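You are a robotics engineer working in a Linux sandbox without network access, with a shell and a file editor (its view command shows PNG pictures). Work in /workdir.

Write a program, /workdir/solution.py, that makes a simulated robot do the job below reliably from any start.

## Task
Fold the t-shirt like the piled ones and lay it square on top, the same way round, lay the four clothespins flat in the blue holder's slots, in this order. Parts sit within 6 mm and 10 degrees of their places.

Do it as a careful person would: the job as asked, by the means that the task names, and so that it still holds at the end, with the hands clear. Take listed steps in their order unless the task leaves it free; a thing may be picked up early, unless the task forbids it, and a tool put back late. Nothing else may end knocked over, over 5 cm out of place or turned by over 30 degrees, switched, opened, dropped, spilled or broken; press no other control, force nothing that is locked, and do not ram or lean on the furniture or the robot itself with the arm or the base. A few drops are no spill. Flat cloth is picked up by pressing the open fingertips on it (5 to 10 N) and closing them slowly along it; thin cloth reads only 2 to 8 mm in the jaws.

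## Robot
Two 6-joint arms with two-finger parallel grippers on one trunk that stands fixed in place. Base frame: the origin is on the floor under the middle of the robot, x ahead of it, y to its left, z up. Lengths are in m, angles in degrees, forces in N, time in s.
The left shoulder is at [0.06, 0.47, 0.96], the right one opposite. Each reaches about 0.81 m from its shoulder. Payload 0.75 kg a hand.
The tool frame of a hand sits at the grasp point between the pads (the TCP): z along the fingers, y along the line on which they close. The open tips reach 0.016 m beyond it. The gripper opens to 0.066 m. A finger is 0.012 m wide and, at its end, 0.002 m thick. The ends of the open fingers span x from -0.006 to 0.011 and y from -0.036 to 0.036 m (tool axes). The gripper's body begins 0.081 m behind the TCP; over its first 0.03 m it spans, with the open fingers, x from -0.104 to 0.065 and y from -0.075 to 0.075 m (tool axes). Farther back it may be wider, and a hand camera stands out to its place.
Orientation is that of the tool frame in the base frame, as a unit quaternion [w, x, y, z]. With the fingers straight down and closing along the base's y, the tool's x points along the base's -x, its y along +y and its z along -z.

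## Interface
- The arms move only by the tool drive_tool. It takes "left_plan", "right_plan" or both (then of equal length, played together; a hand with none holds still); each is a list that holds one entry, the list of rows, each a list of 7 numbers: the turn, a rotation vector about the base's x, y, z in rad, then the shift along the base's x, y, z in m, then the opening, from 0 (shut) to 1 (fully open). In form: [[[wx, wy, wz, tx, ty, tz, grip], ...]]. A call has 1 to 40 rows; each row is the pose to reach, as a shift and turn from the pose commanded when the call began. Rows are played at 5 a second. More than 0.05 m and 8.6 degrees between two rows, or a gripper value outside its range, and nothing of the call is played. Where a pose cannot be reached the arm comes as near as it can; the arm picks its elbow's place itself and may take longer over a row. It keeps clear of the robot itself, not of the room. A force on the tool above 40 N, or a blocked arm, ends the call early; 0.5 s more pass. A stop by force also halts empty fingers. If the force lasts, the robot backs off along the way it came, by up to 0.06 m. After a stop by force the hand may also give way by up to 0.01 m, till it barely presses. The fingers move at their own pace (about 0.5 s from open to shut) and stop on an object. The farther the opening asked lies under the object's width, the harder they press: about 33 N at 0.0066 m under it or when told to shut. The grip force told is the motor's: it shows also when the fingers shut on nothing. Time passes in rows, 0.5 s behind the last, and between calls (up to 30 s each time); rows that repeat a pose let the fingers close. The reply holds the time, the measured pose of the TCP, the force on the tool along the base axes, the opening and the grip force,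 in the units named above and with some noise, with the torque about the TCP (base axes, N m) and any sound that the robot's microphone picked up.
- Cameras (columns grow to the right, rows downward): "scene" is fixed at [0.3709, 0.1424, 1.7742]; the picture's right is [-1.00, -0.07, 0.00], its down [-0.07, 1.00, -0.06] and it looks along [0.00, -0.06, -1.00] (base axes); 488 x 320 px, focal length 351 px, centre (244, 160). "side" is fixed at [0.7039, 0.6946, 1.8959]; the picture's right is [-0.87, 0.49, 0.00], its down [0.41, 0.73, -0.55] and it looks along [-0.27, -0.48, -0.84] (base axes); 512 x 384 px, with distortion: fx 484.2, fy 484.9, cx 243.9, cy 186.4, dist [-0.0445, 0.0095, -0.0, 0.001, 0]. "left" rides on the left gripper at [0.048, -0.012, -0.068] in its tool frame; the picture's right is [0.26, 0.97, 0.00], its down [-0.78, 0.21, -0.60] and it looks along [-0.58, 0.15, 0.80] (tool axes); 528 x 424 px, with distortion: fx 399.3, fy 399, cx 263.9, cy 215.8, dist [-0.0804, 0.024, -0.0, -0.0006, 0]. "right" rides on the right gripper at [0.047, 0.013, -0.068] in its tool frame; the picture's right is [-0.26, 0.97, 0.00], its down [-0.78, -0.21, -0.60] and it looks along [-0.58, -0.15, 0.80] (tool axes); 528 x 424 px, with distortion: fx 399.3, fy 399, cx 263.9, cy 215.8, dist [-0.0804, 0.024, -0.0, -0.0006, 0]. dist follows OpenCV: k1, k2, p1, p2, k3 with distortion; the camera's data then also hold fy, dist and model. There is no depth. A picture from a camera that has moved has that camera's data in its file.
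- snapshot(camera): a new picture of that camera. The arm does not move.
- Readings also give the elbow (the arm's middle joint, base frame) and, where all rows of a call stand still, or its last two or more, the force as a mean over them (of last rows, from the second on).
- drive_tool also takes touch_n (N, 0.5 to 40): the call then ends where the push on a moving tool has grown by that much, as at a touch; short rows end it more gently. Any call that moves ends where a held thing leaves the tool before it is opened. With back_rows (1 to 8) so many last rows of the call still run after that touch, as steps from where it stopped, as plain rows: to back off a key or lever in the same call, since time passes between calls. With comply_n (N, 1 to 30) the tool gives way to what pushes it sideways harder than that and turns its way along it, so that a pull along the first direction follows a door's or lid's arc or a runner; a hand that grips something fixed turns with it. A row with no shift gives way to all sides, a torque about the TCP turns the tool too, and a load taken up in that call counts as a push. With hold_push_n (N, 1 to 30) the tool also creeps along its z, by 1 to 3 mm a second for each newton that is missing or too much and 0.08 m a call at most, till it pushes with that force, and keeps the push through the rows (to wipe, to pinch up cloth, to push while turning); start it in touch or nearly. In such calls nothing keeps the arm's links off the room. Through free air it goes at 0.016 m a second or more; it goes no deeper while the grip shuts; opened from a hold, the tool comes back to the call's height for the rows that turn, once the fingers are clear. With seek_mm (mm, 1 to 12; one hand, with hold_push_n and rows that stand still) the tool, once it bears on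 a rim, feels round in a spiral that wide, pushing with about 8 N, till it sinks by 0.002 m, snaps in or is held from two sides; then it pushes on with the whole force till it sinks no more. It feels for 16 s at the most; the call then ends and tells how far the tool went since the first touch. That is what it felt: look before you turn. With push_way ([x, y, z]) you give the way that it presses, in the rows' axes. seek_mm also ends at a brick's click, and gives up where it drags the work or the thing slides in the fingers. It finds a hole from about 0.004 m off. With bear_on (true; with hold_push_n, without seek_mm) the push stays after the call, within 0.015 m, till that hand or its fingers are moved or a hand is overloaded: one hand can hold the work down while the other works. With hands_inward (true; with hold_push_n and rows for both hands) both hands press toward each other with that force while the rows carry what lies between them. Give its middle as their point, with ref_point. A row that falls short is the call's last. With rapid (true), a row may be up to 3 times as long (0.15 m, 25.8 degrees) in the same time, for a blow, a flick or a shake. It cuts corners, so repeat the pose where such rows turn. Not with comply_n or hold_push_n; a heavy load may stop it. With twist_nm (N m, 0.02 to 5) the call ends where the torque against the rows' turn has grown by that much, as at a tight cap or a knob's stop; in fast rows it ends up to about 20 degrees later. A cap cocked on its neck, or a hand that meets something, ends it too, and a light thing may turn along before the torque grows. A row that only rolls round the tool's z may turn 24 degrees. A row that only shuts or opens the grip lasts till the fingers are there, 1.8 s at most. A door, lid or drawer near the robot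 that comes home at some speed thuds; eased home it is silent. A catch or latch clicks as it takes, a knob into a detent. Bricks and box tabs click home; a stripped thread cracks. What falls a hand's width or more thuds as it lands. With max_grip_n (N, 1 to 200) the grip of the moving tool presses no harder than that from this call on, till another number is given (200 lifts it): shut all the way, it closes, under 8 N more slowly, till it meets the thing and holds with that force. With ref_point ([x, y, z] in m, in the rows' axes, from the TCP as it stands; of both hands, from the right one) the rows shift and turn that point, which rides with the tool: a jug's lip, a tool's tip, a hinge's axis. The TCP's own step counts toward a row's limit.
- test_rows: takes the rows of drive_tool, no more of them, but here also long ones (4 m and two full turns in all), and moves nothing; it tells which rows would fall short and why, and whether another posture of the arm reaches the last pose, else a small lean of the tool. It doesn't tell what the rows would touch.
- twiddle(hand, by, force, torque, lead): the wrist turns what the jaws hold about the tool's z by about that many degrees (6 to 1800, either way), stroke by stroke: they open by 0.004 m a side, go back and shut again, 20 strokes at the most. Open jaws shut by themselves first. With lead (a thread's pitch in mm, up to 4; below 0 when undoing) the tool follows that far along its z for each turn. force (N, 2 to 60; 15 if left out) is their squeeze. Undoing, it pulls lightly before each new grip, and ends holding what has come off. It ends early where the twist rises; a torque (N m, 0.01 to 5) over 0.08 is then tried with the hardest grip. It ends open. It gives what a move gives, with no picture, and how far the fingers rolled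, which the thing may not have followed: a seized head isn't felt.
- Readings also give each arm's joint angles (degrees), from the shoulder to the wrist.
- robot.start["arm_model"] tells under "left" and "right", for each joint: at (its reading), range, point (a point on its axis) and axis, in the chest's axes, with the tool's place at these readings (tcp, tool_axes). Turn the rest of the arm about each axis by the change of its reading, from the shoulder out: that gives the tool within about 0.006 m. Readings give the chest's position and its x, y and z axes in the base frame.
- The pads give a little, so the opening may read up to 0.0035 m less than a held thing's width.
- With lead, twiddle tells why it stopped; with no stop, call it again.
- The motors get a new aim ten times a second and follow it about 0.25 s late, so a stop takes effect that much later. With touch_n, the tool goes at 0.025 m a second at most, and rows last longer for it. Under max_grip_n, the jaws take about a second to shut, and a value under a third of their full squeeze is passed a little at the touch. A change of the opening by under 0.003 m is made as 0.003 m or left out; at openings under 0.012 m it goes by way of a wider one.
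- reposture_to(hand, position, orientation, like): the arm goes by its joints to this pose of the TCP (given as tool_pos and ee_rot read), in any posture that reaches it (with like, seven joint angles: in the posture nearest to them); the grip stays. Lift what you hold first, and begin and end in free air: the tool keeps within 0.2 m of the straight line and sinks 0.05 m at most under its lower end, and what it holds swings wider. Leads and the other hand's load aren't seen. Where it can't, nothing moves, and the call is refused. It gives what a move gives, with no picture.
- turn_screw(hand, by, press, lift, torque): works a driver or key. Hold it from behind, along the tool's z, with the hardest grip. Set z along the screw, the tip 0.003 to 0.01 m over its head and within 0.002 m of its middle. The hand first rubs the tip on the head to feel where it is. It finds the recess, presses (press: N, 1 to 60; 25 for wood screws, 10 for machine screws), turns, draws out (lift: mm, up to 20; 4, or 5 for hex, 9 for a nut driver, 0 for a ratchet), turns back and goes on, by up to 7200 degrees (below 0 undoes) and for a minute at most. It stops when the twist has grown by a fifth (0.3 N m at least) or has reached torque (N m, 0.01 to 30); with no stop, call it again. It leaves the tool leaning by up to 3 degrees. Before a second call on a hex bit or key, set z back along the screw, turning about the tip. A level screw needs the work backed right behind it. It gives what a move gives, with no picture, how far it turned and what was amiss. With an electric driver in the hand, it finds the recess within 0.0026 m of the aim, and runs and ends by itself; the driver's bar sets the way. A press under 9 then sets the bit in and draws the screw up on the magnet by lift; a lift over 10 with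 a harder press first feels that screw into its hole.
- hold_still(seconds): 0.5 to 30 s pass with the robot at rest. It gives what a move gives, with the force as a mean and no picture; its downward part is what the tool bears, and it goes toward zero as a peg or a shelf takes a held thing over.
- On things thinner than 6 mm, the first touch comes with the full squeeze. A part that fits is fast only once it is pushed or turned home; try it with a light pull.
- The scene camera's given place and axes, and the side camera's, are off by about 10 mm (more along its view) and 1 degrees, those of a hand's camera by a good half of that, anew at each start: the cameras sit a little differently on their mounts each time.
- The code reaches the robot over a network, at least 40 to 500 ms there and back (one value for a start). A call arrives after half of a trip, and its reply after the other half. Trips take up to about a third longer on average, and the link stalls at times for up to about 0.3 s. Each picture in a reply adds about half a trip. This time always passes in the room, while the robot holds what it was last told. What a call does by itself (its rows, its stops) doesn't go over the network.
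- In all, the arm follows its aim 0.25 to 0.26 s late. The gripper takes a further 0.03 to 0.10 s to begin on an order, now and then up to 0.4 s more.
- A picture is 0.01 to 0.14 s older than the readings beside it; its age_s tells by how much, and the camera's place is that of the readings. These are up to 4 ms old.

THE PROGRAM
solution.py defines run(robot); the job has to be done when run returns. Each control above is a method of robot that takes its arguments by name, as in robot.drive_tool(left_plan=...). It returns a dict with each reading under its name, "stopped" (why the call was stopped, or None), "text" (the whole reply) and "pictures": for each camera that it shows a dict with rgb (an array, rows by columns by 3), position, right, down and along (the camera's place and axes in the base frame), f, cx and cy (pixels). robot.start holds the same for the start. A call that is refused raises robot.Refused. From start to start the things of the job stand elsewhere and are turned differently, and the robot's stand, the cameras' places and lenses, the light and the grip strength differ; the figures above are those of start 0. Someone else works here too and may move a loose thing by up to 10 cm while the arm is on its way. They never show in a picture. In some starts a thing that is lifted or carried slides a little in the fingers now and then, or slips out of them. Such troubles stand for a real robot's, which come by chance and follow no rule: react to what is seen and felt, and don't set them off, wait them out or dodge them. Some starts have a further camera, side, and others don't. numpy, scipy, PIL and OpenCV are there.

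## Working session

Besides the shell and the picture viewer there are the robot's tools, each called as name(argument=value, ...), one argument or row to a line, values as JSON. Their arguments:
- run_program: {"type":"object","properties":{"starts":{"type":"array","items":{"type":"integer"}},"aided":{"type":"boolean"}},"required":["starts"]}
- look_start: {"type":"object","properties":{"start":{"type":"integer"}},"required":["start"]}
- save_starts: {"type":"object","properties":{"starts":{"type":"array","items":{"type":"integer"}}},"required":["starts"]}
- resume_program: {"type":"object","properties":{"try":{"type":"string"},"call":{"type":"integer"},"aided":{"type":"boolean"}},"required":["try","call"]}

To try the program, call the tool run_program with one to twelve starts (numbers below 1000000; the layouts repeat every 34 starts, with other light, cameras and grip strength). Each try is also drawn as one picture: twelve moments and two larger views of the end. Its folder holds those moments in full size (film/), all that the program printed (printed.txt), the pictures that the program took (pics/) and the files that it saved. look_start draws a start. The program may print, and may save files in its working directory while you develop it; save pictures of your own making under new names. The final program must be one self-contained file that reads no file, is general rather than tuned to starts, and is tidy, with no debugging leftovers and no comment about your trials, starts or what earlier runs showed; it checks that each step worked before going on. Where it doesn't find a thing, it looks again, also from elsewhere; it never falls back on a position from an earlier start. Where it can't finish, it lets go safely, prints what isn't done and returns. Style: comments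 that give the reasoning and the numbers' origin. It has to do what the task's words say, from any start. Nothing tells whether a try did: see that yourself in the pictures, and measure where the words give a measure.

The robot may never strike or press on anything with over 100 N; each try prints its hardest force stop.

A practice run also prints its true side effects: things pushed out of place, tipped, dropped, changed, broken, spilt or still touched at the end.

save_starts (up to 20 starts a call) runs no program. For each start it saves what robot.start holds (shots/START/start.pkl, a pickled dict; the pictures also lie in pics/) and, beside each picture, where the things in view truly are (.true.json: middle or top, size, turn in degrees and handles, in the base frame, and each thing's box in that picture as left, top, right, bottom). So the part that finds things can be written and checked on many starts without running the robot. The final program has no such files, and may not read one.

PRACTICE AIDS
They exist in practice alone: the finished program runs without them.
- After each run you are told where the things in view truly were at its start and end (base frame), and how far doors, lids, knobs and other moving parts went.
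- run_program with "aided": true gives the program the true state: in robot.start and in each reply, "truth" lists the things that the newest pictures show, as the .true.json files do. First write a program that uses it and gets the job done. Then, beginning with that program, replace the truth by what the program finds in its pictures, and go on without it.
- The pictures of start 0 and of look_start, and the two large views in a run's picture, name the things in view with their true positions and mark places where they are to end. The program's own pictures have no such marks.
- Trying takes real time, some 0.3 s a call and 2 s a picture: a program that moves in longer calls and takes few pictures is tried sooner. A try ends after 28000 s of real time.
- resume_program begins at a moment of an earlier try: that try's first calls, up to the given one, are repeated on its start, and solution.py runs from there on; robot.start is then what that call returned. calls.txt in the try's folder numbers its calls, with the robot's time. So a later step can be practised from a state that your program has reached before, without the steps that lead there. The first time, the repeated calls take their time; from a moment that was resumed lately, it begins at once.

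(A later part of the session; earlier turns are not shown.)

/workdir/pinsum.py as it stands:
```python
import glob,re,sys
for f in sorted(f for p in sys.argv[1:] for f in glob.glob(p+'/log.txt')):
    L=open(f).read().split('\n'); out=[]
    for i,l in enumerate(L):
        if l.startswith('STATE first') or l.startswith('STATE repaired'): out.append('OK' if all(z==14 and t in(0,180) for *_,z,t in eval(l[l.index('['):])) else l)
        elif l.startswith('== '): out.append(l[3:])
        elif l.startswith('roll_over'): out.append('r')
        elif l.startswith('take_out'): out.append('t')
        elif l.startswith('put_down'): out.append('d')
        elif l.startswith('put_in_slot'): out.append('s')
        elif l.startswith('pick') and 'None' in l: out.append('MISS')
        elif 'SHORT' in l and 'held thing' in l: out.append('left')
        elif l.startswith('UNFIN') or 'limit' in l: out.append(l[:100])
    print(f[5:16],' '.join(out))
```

```bash
cd /workdir; python3 ev.py 038 F0 70 71 74 75 76 77 80 82 84 85 86 87; python3 pinsum.py 'runs/038*'; echo; sed -n '/^== M/,/^== P/p' runs/038_start75/log.txt | grep -v '^  pic' | cut -c1-210 | head -50
```

```text
    70 near L( -91  108) R( -83  -78) far L( 111   71) R(  83  -92) neck(  90   12) hem   85 | seen far  122 left  114 right  -94 | top  83 len 209
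    71 near L(-100   90) R(-100  -82) far L( 105   70) R(  87  -79) neck(  79   -1) hem   86 | seen far  124 left   98 right  -92 | top  83 len 224
    74 near L( -87   94) R( -97  -83) far L( 119   58) R(  80 -103) neck(  87   -9) hem   85 | seen far  117 left  100 right -106 | top  81 len 209
    75 near L(-135  262) R(-144   85) far L(  76  233) R(  55   93) neck(  25  159) hem   42 | seen far   84 left  168 right  -85 | top  48 len 223
    76 near L(-109   96) R(-115  -89) far L(  87   84) R(  79  -94) neck(  69  -18) hem   75 | seen far  106 left  104 right  -97 | top  77 len 218
    77 near L(-102  102) R(-126  -87) far L(  96   70) R(  79  -99) neck(  78   -8) hem   78 | seen far  105 left  104 right -102 | top  74 len 219
    80 near L( -83   99) R( -91  -74) far L( 118   69) R( 107  -75) neck(  80    2) hem   88 | seen far  123 left  101 right  -89 | top  80 len 211
    82 near L(-103  103) R(-120  -83) far L( 106   66) R(  90  -81) neck(  64    1) hem   79 | seen far  112 left  108 right  -95 | top  77 len 223
    84 near L(-104   96) R( -97  -91) far L( 109   76) R( 103  -84) neck(  81   -2) hem   90 | seen far  113 left   95 right  -95 | top  77 len 213
    85 near L(-103   92) R(-103  -95) far L( 109   64) R( 102  -86) neck(  61   -9) hem   77 | seen far  114 left   97 right -105 | top  88 len 217
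    86 near L( -88  104) R(-105  -82) far L( 103   85) R(  78 -100) neck(  61   -4) hem   74 | seen far  105 left  117 right  -98 | top  84 len 201
    87 near L(-111  101) R(-118  -78) far L(  83  100) R(  85  -84) neck(  80    5) hem   80 | seen far  112 left  111 right  -94 | top  74 len 226
  mean near L(-101  112) R(-108  -70) far L( 102   87) R(  86  -74) neck(  71   11) hem   78 | seen far  111 left  110 right  -96 | top  77
    sd near L(  13   46) R(  16   47) far L(  13   45) R(  13   51) neck(  17   45) hem   12 | seen far   11 left   19 right    6 | top  10
038_start70 C S K d d d L D R W H T M Y E B F P s s s s
038_start71 C S K d L D R W H T M Y E B F P s s s s
038_start74 C S K d L D R W H T M Y E B F P s s s s t d s
038_start75 C S K d L D R W H T M Y E B F P s s s s t d s t d s
038_start76 C S K d L D R W H T M Y E B F P MISS s s s s
038_start77 C S K d L D R W H T M Y E B F P s s s s
038_start80 C S K d L D R W H T M Y E B F P s s s s
038_start82 C S K d d d L D R W H T M Y E B F P s s s MISS MISS s
038_start84 C S K d d L D R W H T M Y E B F P s s s s
038_start85 C S K L D R W H T M Y E B F P s s MISS s MISS s
038_start86 C S K d L D R W H T M Y E B F P s s s s
038_start87 C S K MISS d MISS L D R W H T M Y E B F P MISS MISS MISS MISS MISS MISS MISS MISS s MISS MISS MISS MISS d MISS MISS

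== M
  fit (-1.1, 0.9, -0.1) [221. 183.] 0.91 [ 0.733 -0.203] 5.3
   SHORT right 0.214 [ 0.576 -0.061  0.778]  ['rightan: row 1 (row 1: joint 2 at its end (1 is at the shoulder); short by 0.009 m and 2.0 degrees)']
   SHORT right 0.047 [ 0.735 -0.204  0.84 ]  []
  fit (21.0, 30.4, 3.5) [221. 183.] 0.14 [ 0.598 -0.035] 8.8
   SHORT right 0.021 [ 0.572 -0.077  0.743]  []
   SHORT right 0.037 [ 0.578 -0.056  0.84 ]  []
  fit (28.2, 28.3, 0.2) [221. 183.] 0.14 [ 0.604 -0.035] 9.0
   SHORT right 0.036 [ 0.58  -0.061  0.84 ]  []
  fit (28.3, 28.4, 0.0) [221. 183.] 0.14 [ 0.604 -0.035] 9.0
   SHORT right 0.023 [ 0.571 -0.079  0.743]  []
   SHORT right 0.039 [ 0.58  -0.058  0.84 ]  []
  fit (28.1, 27.9, -0.1) [221. 183.] 0.14 [ 0.604 -0.035] 8.9
== Y
  fit (5.4, -1.3, -4.0) [449. 186.] 0.31 [0.361 0.169] 167.0
   length 222
pinch True t=554.1 l tip=[68.3 -4.4  9.1] z=[ 0.11 -0.61 -0.79] q=[  18.   34.  115.   78.   33. -143.] F=[-2.9  1.3  7.1] gap=0.0063 
pinch True t=554.1 r tip=[64.5  6.8 10.5] z=[ 0.37  0.51 -0.78] q=[ 58.  56.  66.  -7.  22. -10.] F=[-4.4 -2.4  6.8] gap=0.0082 
   SHORT right 0.023 [0.433 0.08  1.   ]  []
>> Yhung [(-176, 43, 259), (-163, -38, 274), (-160, 65, 212), (-152, -42, 188), (-175, -4, 250)] 0.09 289
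hung t=574.3 l tip=[-161.3   68.4  257.1] z=[ 0.09 -0.56 -0.82] q=[ 43.  27.  69.  27.  57. -42.] F=[ 5.4 -7.2  1.2] gap=0.0059 
hung t=574.3 r tip=[-163.6  -72.2  259.8] z=[-0.09  0.56 -0.82] q=[ 27.  24.  72.  36.  77. -81.] F=[5.2 4.3 0.5] gap=0.0078 
>> Ylaid [(14, 42, 76), (27, -37, 90), (29, 65, 34), (19, -39, 20), (17, -4, 66)] 0.17 107
laid t=583.8 l tip=[25.7 69.3 75.1] z=[ 0.27 -0.6  -0.76] q=[ 31.  60.  44.  35.  43. -61.] F=[ 0.6 -1.9  1. ] gap=0.0059 
laid t=583.8 r tip=[ 25.5 -73.2  74.3] z=[ 0.28  0.59 -0.76] q=[ 24.  61.  44.  36.  51. -87.] F=[-1.7 -0.7  1.1] gap=0.0078 
   SHORT left 0.027 [0.32 0.49 1.02]  []
   out 133
== E
>> E [(8, 221, 22), (13, 148, 26), (-77, 248, 20), (-79, 142, 15), (-9, 183, 6)] 0.26 47
  centre (-84.2, 185.0) pile (-6.7, 1.0, -0.4) believed (-108.3, 178.0, 3.9) lower [(11.6, 6.0, -2.0)]
== B
  fit (23.7, 2.6, 0.5) [221. 183.] 0.26 [ 0.627 -0.029] 9.3
   SHORT right 0.147 [ 0.729 -0.218  0.761]  ['rightan: row 11 (row 11: joint 2 at its end (1 is at the shoulder); short by 0.006 m and 0.0 degrees)']
   SHORT right 0.063 [ 0.671 -0.084  0.84 ]  []
  fit (2.2, -26.0, 11.3) [221. 183.] 0.16 [ 0.74  -0.229] 20.6
== F
>> F [(45, 195, 21), (39, 128, 27), (-36, 229, 17), (-52, 129, 7), (25, 159, 7)] 0.26 48
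  centre (-53.0, 171.9) pile (26.9, -48.4, 8.6) believed (-19.3, 25.7, 6.6) lower [(12.6, 9.2, -3.0)]
   SHORT right 0.035 [ 0.705 -0.4    0.809]  ['rightan: row 24 (row 24: joint 2 at its end (1 is at the shoulder); short by 0.008 m and 2.0 degrees)']
== P
```

```bash
cd /workdir; sed -n '/^== P/,$p' runs/038_start87/log.txt | grep -vE '^  done' | cut -c1-170 | head -60
```

```text
== P
  pic P0 right
holder (3.4, -7.1, -1.1) 4 [] true []
  pic P1 right
  shape [240.5  16.5] ('tilt', 0, 'z', 8)
pick right [ 0.389 -0.106] None 0.0258
  pic P2 right
holder (1.5, -9.5, -1.2) 4 [] true []
  pic P3 right
  shape [103.   16.5] ('tilt', 0, 'z', 8)
pick right [ 0.447 -0.055] None 0.0258
  pic P4 right
holder (2.1, -9.9, -1.3) 4 [] true []
  pic P5 right
  shape [129.  16.] ('tilt', 0, 'z', 8)
pick right [ 0.345 -0.025] None 0.0258
  pic P6 right
holder (1.6, -8.5, -1.0) 4 [] true []
  pic P7 right
  shape [217.7  16.5] ('tilt', 0, 'z', 8)
pick right [0.44  0.028] None 0.0258
  pic P8 right
holder (3.6, -8.1, -0.5) 4 [] true []
  pic P9 right
  shape [260.2  16.5] ('tilt', 0, 'z', 8)
pick right [ 0.399 -0.108] None 0.0258
  pic P10 right
holder (1.6, -9.1, -1.3) 4 [] true []
  pic P11 right
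  shape [102.   17.5] ('tilt', 0, 'z', 8)
pick right [ 0.451 -0.054] None 0.0258
  pic P12 right
holder (1.9, -9.2, -1.0) 4 [] true []
  pic P13 right
  shape [139.   16.5] ('tilt', 0, 'z', 8)
pick right [ 0.345 -0.025] None 0.0258
  pic P14 right
holder (1.8, -8.4, -1.3) 4 [] true []
  pic P15 right
  shape [197.2  17. ] ('tilt', 0, 'z', 8)
pick right [0.439 0.03 ] None 0.0258
  pic P16 right
holder (1.9, -9.8, -0.8) 4 [] true []
  pic P17 right
  shape [244.8  16.5] ('tilt', 0, 'z', 8)
pick right [ 0.397 -0.105] (1.9, 0, False) 0.0144
put_in_slot
  sink 10 [-0.5  2.6  1.1] [-1.8 -2.2  0.4] 0.0144
  sink 4 [-1.5  2.   2.3] [0.6 1.9 4.2] 0.0144
  sink 1 [-0.1 -0.8  1.3] [-4.4 -1.   7.9] 0.0144
  sink 10 [3.2 1.4 0.9] [-1.3  0.1 -1.3] 0.0144
  sink 4 [1.6 1.4 2.3] [ 1.7 -0.3  5.6] 0.0144
  sink 1 [1.  1.4 3.7] [ 1.2 -0.2 12.1] 0.0148
  sink 10 [0.2 0.6 0.6] [-2.9 -2.6  1.6] 0.0144
  sink 4 [-0.6 -0.6  1.7] [ 0.6 -1.   2.3] 0.0144
  sink 1 [0.8 0.5 3.6] [-4.5 -5.1 10.8] 0.0144
  sink 10 [ 0.7 -2.3 -1.5] [ 1.1 -0.1  1. ] 0.0144
  sink 4 [ 0.5 -0.9 -0.3] [ 0.5 -2.4  2.5] 0.0144
  sink 1 [ 0.9  2.7 -0. ] [-0.8 -2.1  1.8] 0.0144
  pic P18 right
```

View /workdir/runs/038_start75/film.png

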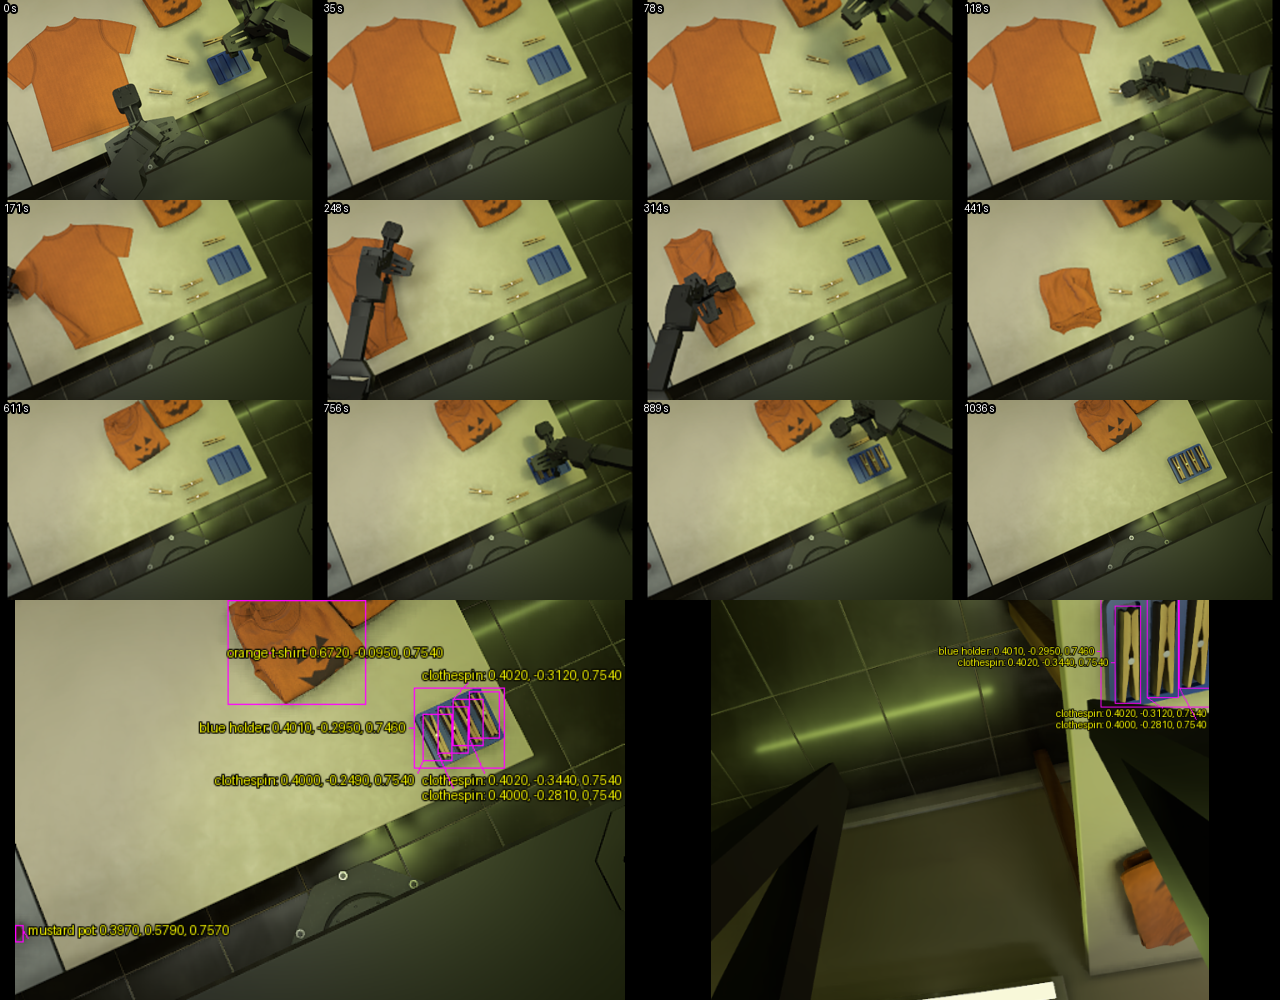

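```bash
cd /workdir && wc -l dev/f[0-9]*.py && cat dev/f7_cloth.py
```

```text
  146 dev/f1_geom.py
  162 dev/f2_cam.py
  249 dev/f3_arm.py
   43 dev/f4_calib.py
  159 dev/f5_find.py
   81 dev/f6_survey.py
  452 dev/f7_cloth.py
  302 dev/f8_pins.py
   32 dev/f9_run.py
 1626 total
# ---------------------------------------------------------------- handling cloth

# A kind of pinch: how wide the jaws come down, how far they tilt so that the outer finger is on the
# table when the inner one is on the cloth, how thick the cloth is, and how far the hand moves in as they
# shut, so that the inner finger does not drag the top layer out.
Pinch = namedtuple("Pinch", "gap tilt thickness sweep")
EDGE_PINCH = Pinch(0.028, 6, 0.003, 0.001)         # the flat shirt's two layers
HEM_PINCH = Pinch(0.032, 8, 0.008, 0.005)          # the hem with a side folded onto it
BUNDLE_PINCH = Pinch(FULL_GAP, 14, 0.018, 0.04)    # the shoulders with sleeves and hem folded onto them
OUTSIDE = 0.008                        # the outer finger comes down this far off the cloth
TRIES = 4

# Where to pinch: a point on an edge, the heading into the cloth, the hand's yaw, the kind of pinch,
# and the hand's lean along the edge.
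Grip = namedtuple("Grip", "edge inward yaw kind lean", defaults=[0])


def pressing(force):
    return {"hold_push_n": force, "push_way": [0, 0, -1]}


def holds_cloth(arm):
    """Empty jaws read under 1 mm, two layers 2 mm and the whole bundle about 8 mm."""
    return 0.001 < arm.gap < 0.016


def pinch_pose(arm, grip):
    """The jaws across an edge. For reach they lean along it, which keeps both fingertips down."""
    spot = grip.edge + unit(grip.inward) * (grip.kind.gap / 2 - OUTSIDE)
    along, R = arm.easy_yaw(spot, grip.yaw), tool_axes(grip.yaw, grip.kind.tilt, grip.inward)
    leans = sorted(range(-40, 41), key=lambda lean: abs(lean - grip.lean))
    return arm.first_reachable([(spot, tipped(lean, along) @ R) for lean in leans])


def hover(arm, grip):
    """Come to a place from which the camera sees the edge just ahead of the fingertips."""
    spot, R = pinch_pose(arm, grip)
    arm.rise(0.07)
    arm.travel(spot - R[:, 2] * 0.1 + UP * 0.02, R, grip.kind.gap / FULL_GAP)
    arm.move([(spot - R[:, 2] * 0.07, R)])


def aimed(arm, grip):
    """A grip moved to where the hovering hand sees the edge. The bundle's edge has no one height to go by."""
    if grip.kind is BUNDLE_PINCH:
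        return grip
    seen = arm.look().cloth_edge(grip.edge, grip.inward, max(grip.kind.thickness / 2, RIM))
    return grip if seen is None else grip._replace(edge=seen)


def pinch(grips):
    """From the hover, pinch up the cloth's edge. True if every hand holds it.

    The hands shut together: one alone would drag the cloth from under the other.
    """
    kind = next(iter(grips.values())).kind
    poses = {arm: pinch_pose(arm, aimed(arm, grip)) for arm, grip in grips.items()}
    for height in (kind.thickness + 0.03, kind.thickness + 0.012, kind.thickness / 3 + 0.006):
        move({arm: [(spot + UP * height, R)] for arm, (spot, R) in poses.items()})
    shares, plans = np.array([0, 0, 0, 0.2, 0.4, 0.6, 0.8, 1, 1]), {}     # three rows to find the table, then shut
    for arm, grip in grips.items():
        way = [(arm.tip + unit(grip.inward) * kind.sweep * share, arm.axes) for share in shares]
        plans[arm] = arm.rows_for(way, arm.grip * (1 - shares))[0]
    shut = play(plans, max_grip_n=200, **pressing(6))
    for arm in grips:
        if not shut or arm.gap > 0.01:
            arm.set_gap(0)
    return all(map(holds_cloth, grips))


def take_hold(grips):
    """Pinch with each arm at its grip. True if all of them hold."""
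    for _ in range(TRIES):
        for arm, grip in grips.items():
            hover(arm, grip)
        if pinch(grips):
            return True
        for arm, grip in grips.items():
            arm.set_gap(grip.kind.gap)
    return False


def carry(arms, stations, pace=0.7):
    """Take held cloth through stations, each a list of the arms' poses. False if it slipped out."""
    for _ in range(TRIES):
        move(dict(zip(arms, zip(*stations))), pace=pace)
        if not all(map(holds_cloth, arms)):
            return False
        if all(np.linalg.norm(arm.tip - tip) < 0.006 for arm, (tip, _) in zip(arms, stations[-1])):
            break
        # The call ended early, or the arms sag: go on from the nearest station.
        at = np.argmin([np.linalg.norm(poses[0][0] - arms[0].tip) for poses in stations])
        stations = stations[min(at + 1, len(stations) - 1):]
    return True


def let_go(arms, gap, opening, leaving):
    """Open the jaws to `gap` while the hands shift by half of that along `opening`, so that one finger stays
    put. Then take the hands through the shifts in `leaving`."""
    move({arm: [arm.reaching(arm.tip + opening * (gap - arm.gap) / 2, arm.axes)] for arm in arms}, gap / FULL_GAP)
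    for arm in arms:
        if arm.gap < gap - 0.005:
            arm.set_gap(gap)
    move({arm: [arm.reaching(arm.tip + shift, arm.axes) for shift in leaving] for arm in arms}, pace=0.5)


def slide(arm, stations, thickness, push=4, step=0.024):
    """Press the open fingertips on the cloth at the first frame and take it through the others.

    The fingers grip the cloth better than the table does, so a light push is enough.
    """
    lean = next((lean for lean in range(41)
                 if all(arm.spare(at.origin, tool_axes(at.yaw, lean)) > 0.02 for at in stations)), 40)
    first, R = stations[0], tool_axes(stations[0].yaw, lean)
    arm.rise(0.1)
    arm.travel(first(0, 0, 0.1), R, 1.0)
    arm.lower(first.origin, R, [thickness + 0.03, thickness])
    arm.send([[0] * 6 + [1]] * 6, **pressing(push))
    offset, way = arm.tip - first.origin, []
    for a, b in zip(stations, stations[1:]):
        steps = int(max(apart(a.origin, b.origin) / step, abs(b.yaw - a.yaw) / 6)) + 1
        way += [(a.origin + (b.origin - a.origin) * share + offset, tool_axes(a.yaw + (b.yaw - a.yaw) * share, lean))
                for share in np.linspace(0, 1, steps + 1)[1:]]
    arm.move(way, **pressing(push))
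    arm.rise(0.1)


# ---------------------------------------------------------------- folding the shirt

CREASE = 0.09                          # from the middle line: half the pile's width, less the fold's bulge
HALF_WIDTH, NAPE = 0.166, np.array([0.434, 0.0])
CUFF, CUFF_YAW = np.array([0.296, 0.2325]), 32     # the middle of the left cuff's edge, and that edge's heading
HALF_FOLDED = np.array([*SHIRT[SHIRT[:, 1] < CREASE], (0.424, CREASE), (0.0, CREASE)])
STRIP = mirrored([(0.0, 0.089), (0.424, 0.093), (0.438, 0.067), (0.449, 0.054), (0.436, 0.026), (0.434, 0.0)])
APART_LEAN = 35                        # two hands that work side by side lean apart by this much
SHARES = np.linspace(0, 1, 13)[1:]

# The fold across. The hem hangs in a curve, so with the fingertips this high the nape lies this far ahead
# of them. They end short of the nape by what hangs beyond them and a finger's width.
HEM_LIFT, NAPE_AHEAD, HEM_SHORT = 0.245, 0.262, 0.055

# The flip. The fingers hold the bundle this far from its end and to either side of its middle line.
BITE, GRIP_V = 0.04, 0.068
# It lies centred on the pile if the fingers start to lay it from here (u, v in the pile's frame): its fold
# curls about 0.05 m ahead of them as it lands, and it hangs a little to their left.
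TOUCH_DOWN = (-0.163, -0.004)
LAY_REACH = 0.745                      # from a shoulder to the pile's far corners, with the fingers leaning out


def ramp(run, drop, floor=0.0):
    """The distances and heights along which hanging cloth is laid down, till the lower finger just clears it.

    Between a straight line and a circle's arc, the cloth neither buckles nor drags the part that lies already.
    """
    return [(run * share, floor + 0.035 + (drop - 0.035) * (1 - share ** 1.4)) for share in [0, *SHARES]]


class Folding:
    """The work on the shirt. It lies face down with its collar far; the piled ones lie face up, collars far.

    So its sides and then its hem are folded onto its back, the bundle is turned round on the table, and
    two hands flip it end over end onto the pile. Only the left arm reaches the flat shirt and only the
    right one the pile's far end, so both are slid to where the next step can reach them, and the pile
    is slid back in the end.
    """

    def __init__(self, left, right, scene):
        self.left, self.right, self.scene = left, right, scene
        self.hands, self.sides = [left, right], {left: 1, right: -1}
        self.home, self.pile_top = scene.pile, PILE_TOP
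        # The strip's hem stays about where the shirt's is, on the table, but far enough from the trunk for two hands.
        self.near = max(0.335, min(scene.shirt(0, v)[0] for v in (-HALF_WIDTH, HALF_WIDTH)) - 0.01)
        self.strip_place = Frame(self.near, max(0.155, max(self.home(u, v)[1] for u, v in PILE) + CREASE + 0.02), 0)
        # Turned 13 degrees short of a half turn, the bundle leaves the left wrist room to roll through the flip.
        self.flip_place = self.strip_place.shifted(0.12, 0, 167)

    def fold_and_lay(self):
        self.fold_side(self.scene.shirt, 1)
        shirt = self.bring_in_right_cuff(self.scene.shirt)
        self.fold_side(shirt, -1)
        bundle = self.turn_round(self.fold_hem(*self.bring_in_strip(shirt)))
        self.slide_pile(self.laying_place(), 0.02)
        self.lay_on_pile(bundle)
        self.check_pile()

    def view(self, spot, distance, yaw, lean=-15):
        self.left.rise(0.1)
        return self.left.view(spot, distance, yaw, lean).without(self.scene.pile, PILE, PILE_TOP)

    def measure(self, what, frame, polygon, height, spots, **how):
        """Fit an outline near a frame to views of some spots in it; if that fails, to views from farther off.

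        A fifth of the outline has to fit: a sound fit has twice that even where the pile hides a part.
        """
        middle = (polygon.min(0) + polygon.max(0)) / 2
        for distance, turned, gate in ((0.38, -10, 0.08), (0.46, -40, 0.14)):
            pictures = [self.view(frame(*spot), distance, wrap(frame.yaw, 180) + turned) for spot in spots]
            fitted = fit_outline(pictures, "cloth", frame.shifted(*middle), polygon - middle, [height], gate=gate, **how)
            if fitted.support > 0.4 * np.ptp(polygon, axis=0).sum():
                return fitted, pictures
        raise Unfinished(f"{what} does not have the outline it should have")

    def fold_side(self, shirt, side):
        """Fold a side of the shirt (1: the left one, -1: the right) onto its back: the hem's corner, then the sleeve."""
        left, cuff = self.left, CUFF * [1, side]
        if not self.fold_corner(shirt, side, 0.02, HALF_WIDTH):
            raise Unfinished("a corner of the hem could not be pinched")
        mark(self, "corner", shirt)
        guess = shirt.shifted(-0.02, -side * 0.005)            # the corner draws the sleeve after it
        picture = self.view(guess(*cuff), 0.22, shirt.yaw + side * CUFF_YAW, 0)
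        seen = fit_outline([picture], "cloth", guess.shifted(*cuff), SHIRT - cuff, [RIM], gate=0.045, reach=0.085)
        along = seen.yaw + side * CUFF_YAW
        if not take_hold({left: Grip(seen.origin, along - side * 90, along, EDGE_PINCH)}):
            raise Unfinished("a cuff could not be pinched")
        # To its mirror image in the crease, less the 0.02 m that are in the jaws; the second sleeve lies on the first.
        end = shirt(cuff[0] + 0.005, side * (2 * CREASE - CUFF[1] + 0.02), 0.022 - 0.004 * side)
        self.lay_over(end, shirt.yaw + side * (90 - CUFF_YAW), side)
        mark(self, "cuff", shirt)
        self.tuck_side(shirt, side)

    def fold_corner(self, shirt, side, u, v):
        """Take the hem's corner from (u, v) to its mirror image in the crease. False if it could not be pinched."""
        if not take_hold({self.left: Grip(shirt(u, side * v), shirt.yaw - side * 90, shirt.yaw, EDGE_PINCH)}):
            return False
        self.lay_over(shirt(0.02, side * (2 * CREASE - HALF_WIDTH + 0.02), 0.02), shirt.yaw + side * 90, side)
        return True

    def lay_over(self, end, pointing, side):
        """Take the held edge over in an arc and let it go, the fingers pointing along the cloth that trails
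        from them. The arc is a quarter as high as it is long: a higher one would drag the lower layer."""
        left = self.left
        start, R, R_end = left.tip, left.axes, tool_axes(pointing - side * 90, 45, pointing)
        way = [(start + (end - start) * (1 - np.cos(a)) / 2 + UP * apart(start, end) / 4 * np.sin(a),
                blend(R, R_end, a / np.pi)) for a in SHARES * np.pi]
        carry([left], [[left.reaching(*pose)] for pose in way], 1.0)       # what slips out, tuck_side finds
        out = unit(pointing) * -0.025
        let_go([left], 0.015, UP * abs(left.axes[2, 1]), [out + UP * 0.009, out * 1.5 + UP * 0.07])

    def tuck_side(self, shirt, side):
        """Look at a folded side, and fold in the hem's corner or the sleeve again if it lies outside the crease."""
        for _ in range(TRIES):
            pictures = [self.view(shirt(u, side * 0.09), 0.36, shirt.yaw) for u in (0.07, 0.3)]
            corner, sleeve = (shirt.local(p.on_plane(p.rim("cloth"), TABLE + 0.006)) * [1, side] for p in pictures)
            corner = corner[(abs(corner[:, 0] - 0.05) < 0.1) & (abs(corner[:, 1] - CREASE - 0.075) < 0.053)]
            sleeve = sleeve[(abs(sleeve[:, 0] - 0.3) < 0.12) & (abs(sleeve[:, 1] - CREASE - 0.115) < 0.07)]
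            mark(self, "tuck", (len(corner), len(sleeve)))
            if len(sleeve) > 40:
                u, v = sleeve[sleeve[:, 1].argmax()]
                grip = Grip(shirt(u, side * (v - 0.004)), shirt.yaw - side * 90, shirt.yaw, EDGE_PINCH)
                if take_hold({self.left: grip}):
                    self.lay_over(shirt(u, side * (2 * CREASE - v + 0.02), 0.026), shirt.yaw + side * 90, side)
            elif len(corner) > 20:
                u, v = corner[corner[:, 1].argmax()]
                self.fold_corner(shirt, side, u + 0.008, v - 0.004)
            else:
                return

    def bring_in_right_cuff(self, shirt):
        """Slide the half-folded shirt left till its right cuff is in reach and clear of the pile."""
        def awkward(frame):
            cuff = frame(CUFF[0], -CUFF[1])
            return self.left.distance(cuff) > 0.665 or signed_distance(self.home.local([cuff]), PILE)[0] < 0.07

        shift = next((shift for shift in np.arange(0, 0.16, 0.01) if not awkward(shirt.shifted(0, shift))), 0.16)
        if shift > 0.015:
            slide(self.left, [shirt.shifted(0.22, 0.06 + v, -90) for v in (0, shift)], 0.012)
            shirt = shirt.shifted(0, shift)
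        fitted, _ = self.measure("the half-folded shirt", shirt, HALF_FOLDED, RIM, [(0.07, -0.07), (0.28, -0.1)])
        return fitted.shifted(*-(HALF_FOLDED.min(0) + HALF_FOLDED.max(0)) / 2)

    def strip_ends(self, strip):
        """Frames at the hem and at the nape of the folded strip, which may be bent."""
        whole, pictures = self.measure("the shirt with its sides folded in", strip, STRIP, 0.007, [(0.05, 0), (0.3, 0)])
        strip = whole.shifted(-STRIP[:, 0].max() / 2, 0)
        return [fit_outline(pictures, "cloth", strip.shifted(*end), STRIP - end, [0.007], gate=0.04, reach=0.17,
                            stretch=(0, stretch)) for end, stretch in ((np.zeros(2), 0.15), (NAPE, 0.05))]

    def bring_in_strip(self, strip):
        """Walk the strip to where both hands reach its hem. Returns the frames of its ends.

        Pressed at its middle it would kink. Pressed 0.12 m from an end, it swings about a point
        0.07 m from the other end, with a third of the bending. So its ends are swung in turn.
        """
        place = self.strip_place
        for _ in range(2 * TRIES):
            steps = np.ceil(abs(place.local(strip(0.22, 0))[1]) / 0.12)
            goal = between(strip, place, 1 / max(steps, 1))
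            pivot = strip(0.37, 0)
            swung = frame_at(pivot, strip.yaw + wrap(heading_of(pivot - goal(0.1, 0)) - strip.yaw)).shifted(-0.37, 0)
            slide(self.left, [at.shifted(0.12, 0, -90) for at in (strip, swung)], 0.012, 6)
            slide(self.left, [at.shifted(0.31, 0, -45) for at in (swung, goal)], 0.014, 6)
            hem, nape = self.strip_ends(goal)
            strip = frame_at(hem.origin, heading_of(nape.origin - hem.origin))
            if abs(place.local(strip(0.22, 0))[1]) < 0.025 and apart(hem.origin, place.origin) < 0.03:
                break
        return hem, nape

    def grip_end(self, end, half, kind, spread):
        """Pinch an end of the cloth, `half` to either side of its middle.

        Returns where across it each hand is to carry it: `spread` farther out, which keeps the end taut.
        """
        if not take_hold({arm: Grip(end(0, side * half), end.yaw, end.yaw - side * 90, kind, APART_LEAN)
                          for arm, side in self.sides.items()}):
            raise Unfinished("it could not be pinched with both hands")
        return {arm: end.local(arm.tip)[1] + side * spread for arm, side in self.sides.items()}

    def carry_end(self, held, stations):
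        """Take a held end through stations of a frame, a distance along it and a height."""
        poses = [[arm.reaching(frame(u, held[arm], height), tool_axes(frame.yaw - side * 90, APART_LEAN))
                  for arm, side in self.sides.items()] for frame, u, height in stations]
        if not carry(self.hands, poses):
            raise Unfinished("it slipped out of the fingers")

    def let_down(self, held, frame, way):
        """Take hanging cloth to the top of a ramp along a frame, let its swing die away, and go down the ramp."""
        stations = [(frame, *at) for at in way]
        self.carry_end(held, stations[:1])
        self.left.reading.update(self.left.robot.hold_still(seconds=1.5))
        for part in (stations[1:7], stations[7:]):
            self.carry_end(held, part)

    def wipe_off(self, frame, gap, length, rise):
        """Let a held end go by stroking on along a frame, which lays the cloth beyond the fingers flat."""
        let_go(self.hands, gap, frame.u, [frame.u * length + UP * rise, frame.u * (length + 0.005) + UP * 0.07])

    def fold_hem(self, hem, nape):
        """Fold the hem up to the collar. Returns about where the bundle then lies."""
        half = -hem.outline[0, 1] - 0.015                      # a finger's width in from the corners
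        held = self.grip_end(hem, half, HEM_PINCH, 0.003)
        strip = top = frame_at(hem.origin, heading_of(nape.origin - hem.origin))
        # Lifting the hem draws the collar in, which brings it within the right arm's reach.
        while top.origin[0] > max(0.29, self.near - 0.06) and self.right.distance(top(0.22, -half)) > 0.72:
            top = top.shifted(-0.005, 0)
        self.carry_end(held, [(between(strip, top, share), 0, 0.012 + (HEM_LIFT - 0.012) * share) for share in SHARES])
        mark(self, "top", top)
        way = ramp(NAPE_AHEAD - HEM_SHORT, HEM_LIFT)
        self.carry_end(held, [(top, *at) for at in way[1:7]])
        # The collar end swings as it is drawn in. Half way over, each hand sees the opposite shoulder.
        nape = fit_outline([arm.look() for arm in self.hands], "cloth", top.shifted(NAPE_AHEAD, 0), STRIP - NAPE,
                           [0.007], gate=0.05, reach=0.14)
        goal = nape.shifted(-NAPE_AHEAD, 0) if nape.support > 0.12 else top
        self.carry_end(held, [(between(top, goal, min(k / 4, 1)), *at) for k, at in enumerate(way[7:], 1)])
        mark(self, "down", goal)
        self.wipe_off(goal, 0.02, 0.03, -0.008)
        self.right.park()
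        return goal.shifted(0.16, 0)

    def measure_bundle(self, bundle):
        spots = [(-0.04 * np.sign(np.cos(np.radians(bundle.yaw))), 0)]
        return self.measure("the folded shirt", bundle, PILE, 0.012, spots, stretch=(0.1, 0.1))[0]

    def turn_round(self, bundle):
        """Turn the bundle on the table till its open end faces the robot. Returns its frame."""
        goal, bundle = self.flip_place, self.measure_bundle(bundle)
        for _ in range(TRIES):
            swing = wrap(goal.yaw - bundle.yaw - 90) + 90
            if abs(swing) < 12 and apart(bundle.origin, goal.origin) < 0.025:
                break
            start = frame_at(bundle.origin, -45 - swing / 2)
            swing *= 1.05                                      # the cloth slips by about this much under the fingers
            way = [start, frame_at(goal.origin, start.yaw + swing)]
            if abs(swing) > 45:        # its corners swing wide: keep them from the table's edge and from the pins
                way[1:1] = [frame_at(goal.origin + [0.02, 0.06, 0], start.yaw + swing * share) for share in (0.05, 0.95)]
            slide(self.left, way, 0.02, 8)
            bundle = self.measure_bundle(goal)
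        self.left.park()
        return bundle

    def laying_place(self):
        """The place nearest the pile's own where both hands reach its far end, clear of the holder and the bundle."""
        home = self.home
        places = home.grid(0.26, 0.01).reshape(-1, 3)
        cost = np.linalg.norm(places - home.origin, axis=1)
        for arm, side in self.sides.items():
            grips = places + home(PILE[:, 0].max() - BITE, side * GRIP_V) - home.origin
            cost += 10 * np.maximum(np.linalg.norm((grips - SHOULDER[arm.side])[:, :2], axis=1) - LAY_REACH, 0)
        for frame, polygon in ((self.scene.holder, HOLDER), (self.flip_place, PILE)):
            cost += 10 * np.maximum(0.02 - signed_distance(places[:, :2], touching(home, frame, polygon)), 0)
        return frame_at(places[cost.argmin()], home.yaw)

    def measure_pile(self):
        return self.scene.measure_pile(self.pile_top - PILE_TOP + PILE_RIM)

    def slide_pile(self, goal, within):
        """Slide the pile to a place by a press on its top, as near its middle as the arm reaches. True if it is there.

        Pressed hard and drawn slowly, its shirts stay together. It trails the fingers by about 0.01 m.
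        """
        right, pile = self.right, self.measure_pile()
        for _ in range(TRIES):
            if apart(goal.origin, pile.origin) < within:
                break
            ends = pile.origin, goal.origin + unit(heading_of(goal.origin - pile.origin)) * 0.01
            yaw, beyond = right.away(np.mean(ends, 0)), max(*map(right.distance, ends), 0.72) - 0.72
            slide(right, [frame_at(end, yaw).shifted(-beyond, 0) for end in ends], self.pile_top, 20, 0.01)
            self.scene.pile = frame_at(goal.origin, pile.yaw)
            pile = self.measure_pile()
        return apart(goal.origin, pile.origin) < within

    def lay_on_pile(self, bundle):
        """Take the bundle by its shoulders, hang it, and lay it face up on the pile."""
        self.right.park()
        picture = self.view(bundle(0.075, 0), 0.34, wrap(bundle.yaw, 180) - 10)
        nape = fit_outline([picture], "cloth", bundle.shifted(0.1, 0), STRIP - NAPE, [0.007], gate=0.04, reach=0.13,
                           stretch=(0, 0.05))
        shoulders, pile = nape.shifted(0, 0, 180), self.scene.pile
        drop = shoulders.local(bundle(bundle.outline[:, 0].min(), 0))[0] - BITE        # what hangs below the fingers
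        mark(self, "length", drop + BITE)
        held = self.grip_end(shoulders, GRIP_V, BUNDLE_PINCH, 0.009)
        self.carry_end(held, [(shoulders, 0.05 + 0.04 * share, 0.025 + 0.235 * share) for share in SHARES])
        # The layers sag unevenly as they are lifted. Let down once on the bare table, where they slide, they square up.
        bare, touch, way = shoulders.shifted(0.04, 0), pile.shifted(*TOUCH_DOWN), ramp(drop + 0.01, drop)
        self.let_down(held, bare, way[:10])
        self.carry_end(held, [(bare, *at) for at in way[8::-1]]
                       + [(between(bare, touch, share), 0, 0.26) for share in SHARES[2::3]])
        mark(self, "hung", pile)
        self.let_down(held, touch, ramp(drop + 0.01, drop, PILE_TOP))
        mark(self, "laid", pile)
        self.wipe_off(pile, 0.025, BITE, -0.013)
        self.pile_top = PILE_TOP + 0.018
        for arm in self.hands:
            arm.rise(0.16)

    def check_pile(self):
        """Nothing of the laid shirt may show more than 0.025 m outside the pile's outline, at whatever height it lies."""
        pile = self.scene.pile
        self.left.park()
        picture = self.right.view(pile(-0.02, 0, self.pile_top), 0.36, pile.yaw, -22)
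        rim = picture.rim("cloth")
        outside = np.min([signed_distance(pile.local(picture.on_plane(rim, TABLE + height)), PILE)
                          for height in (0.01, PILE_TOP, self.pile_top + 0.01)], 0)
        mark(self, "out", np.sort(np.r_[np.zeros(40), outside])[-40])
        if (outside > 0.025).sum() > 40:
            raise Unfinished("a part of it lies beside the pile")

    def return_pile(self):
        """A thing is in its place within 0.05 m; the rest of that is for the measurement."""
        if apart(self.scene.pile.origin, self.home.origin) > 0.03 and not self.slide_pile(self.home, 0.03):
            raise Unfinished("it did not follow the fingers")

    def work_areas(self):
        """Convex polygons that the cloth and the pile will sweep."""
        strip = [self.strip_place(u, v) for u in (-0.06, 0.46) for v in (-0.125, 0.2)]
        bundle = [self.flip_place(u, v) for u in (-0.12, 0.12) for v in (-0.11, 0.11)]
        way = [frame(u, v) for frame in (self.laying_place(), self.home) for u in (-0.135, 0.11) for v in (-0.1, 0.1)]
        return [hull(strip), hull(bundle), hull(way)]


def touching(pile, frame, polygon):
    """The polygon of places for the pile's middle at which it would touch another thing."""
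    return hull([frame(*a) - pile(*b) + pile.origin for a in polygon for b in PILE])
```

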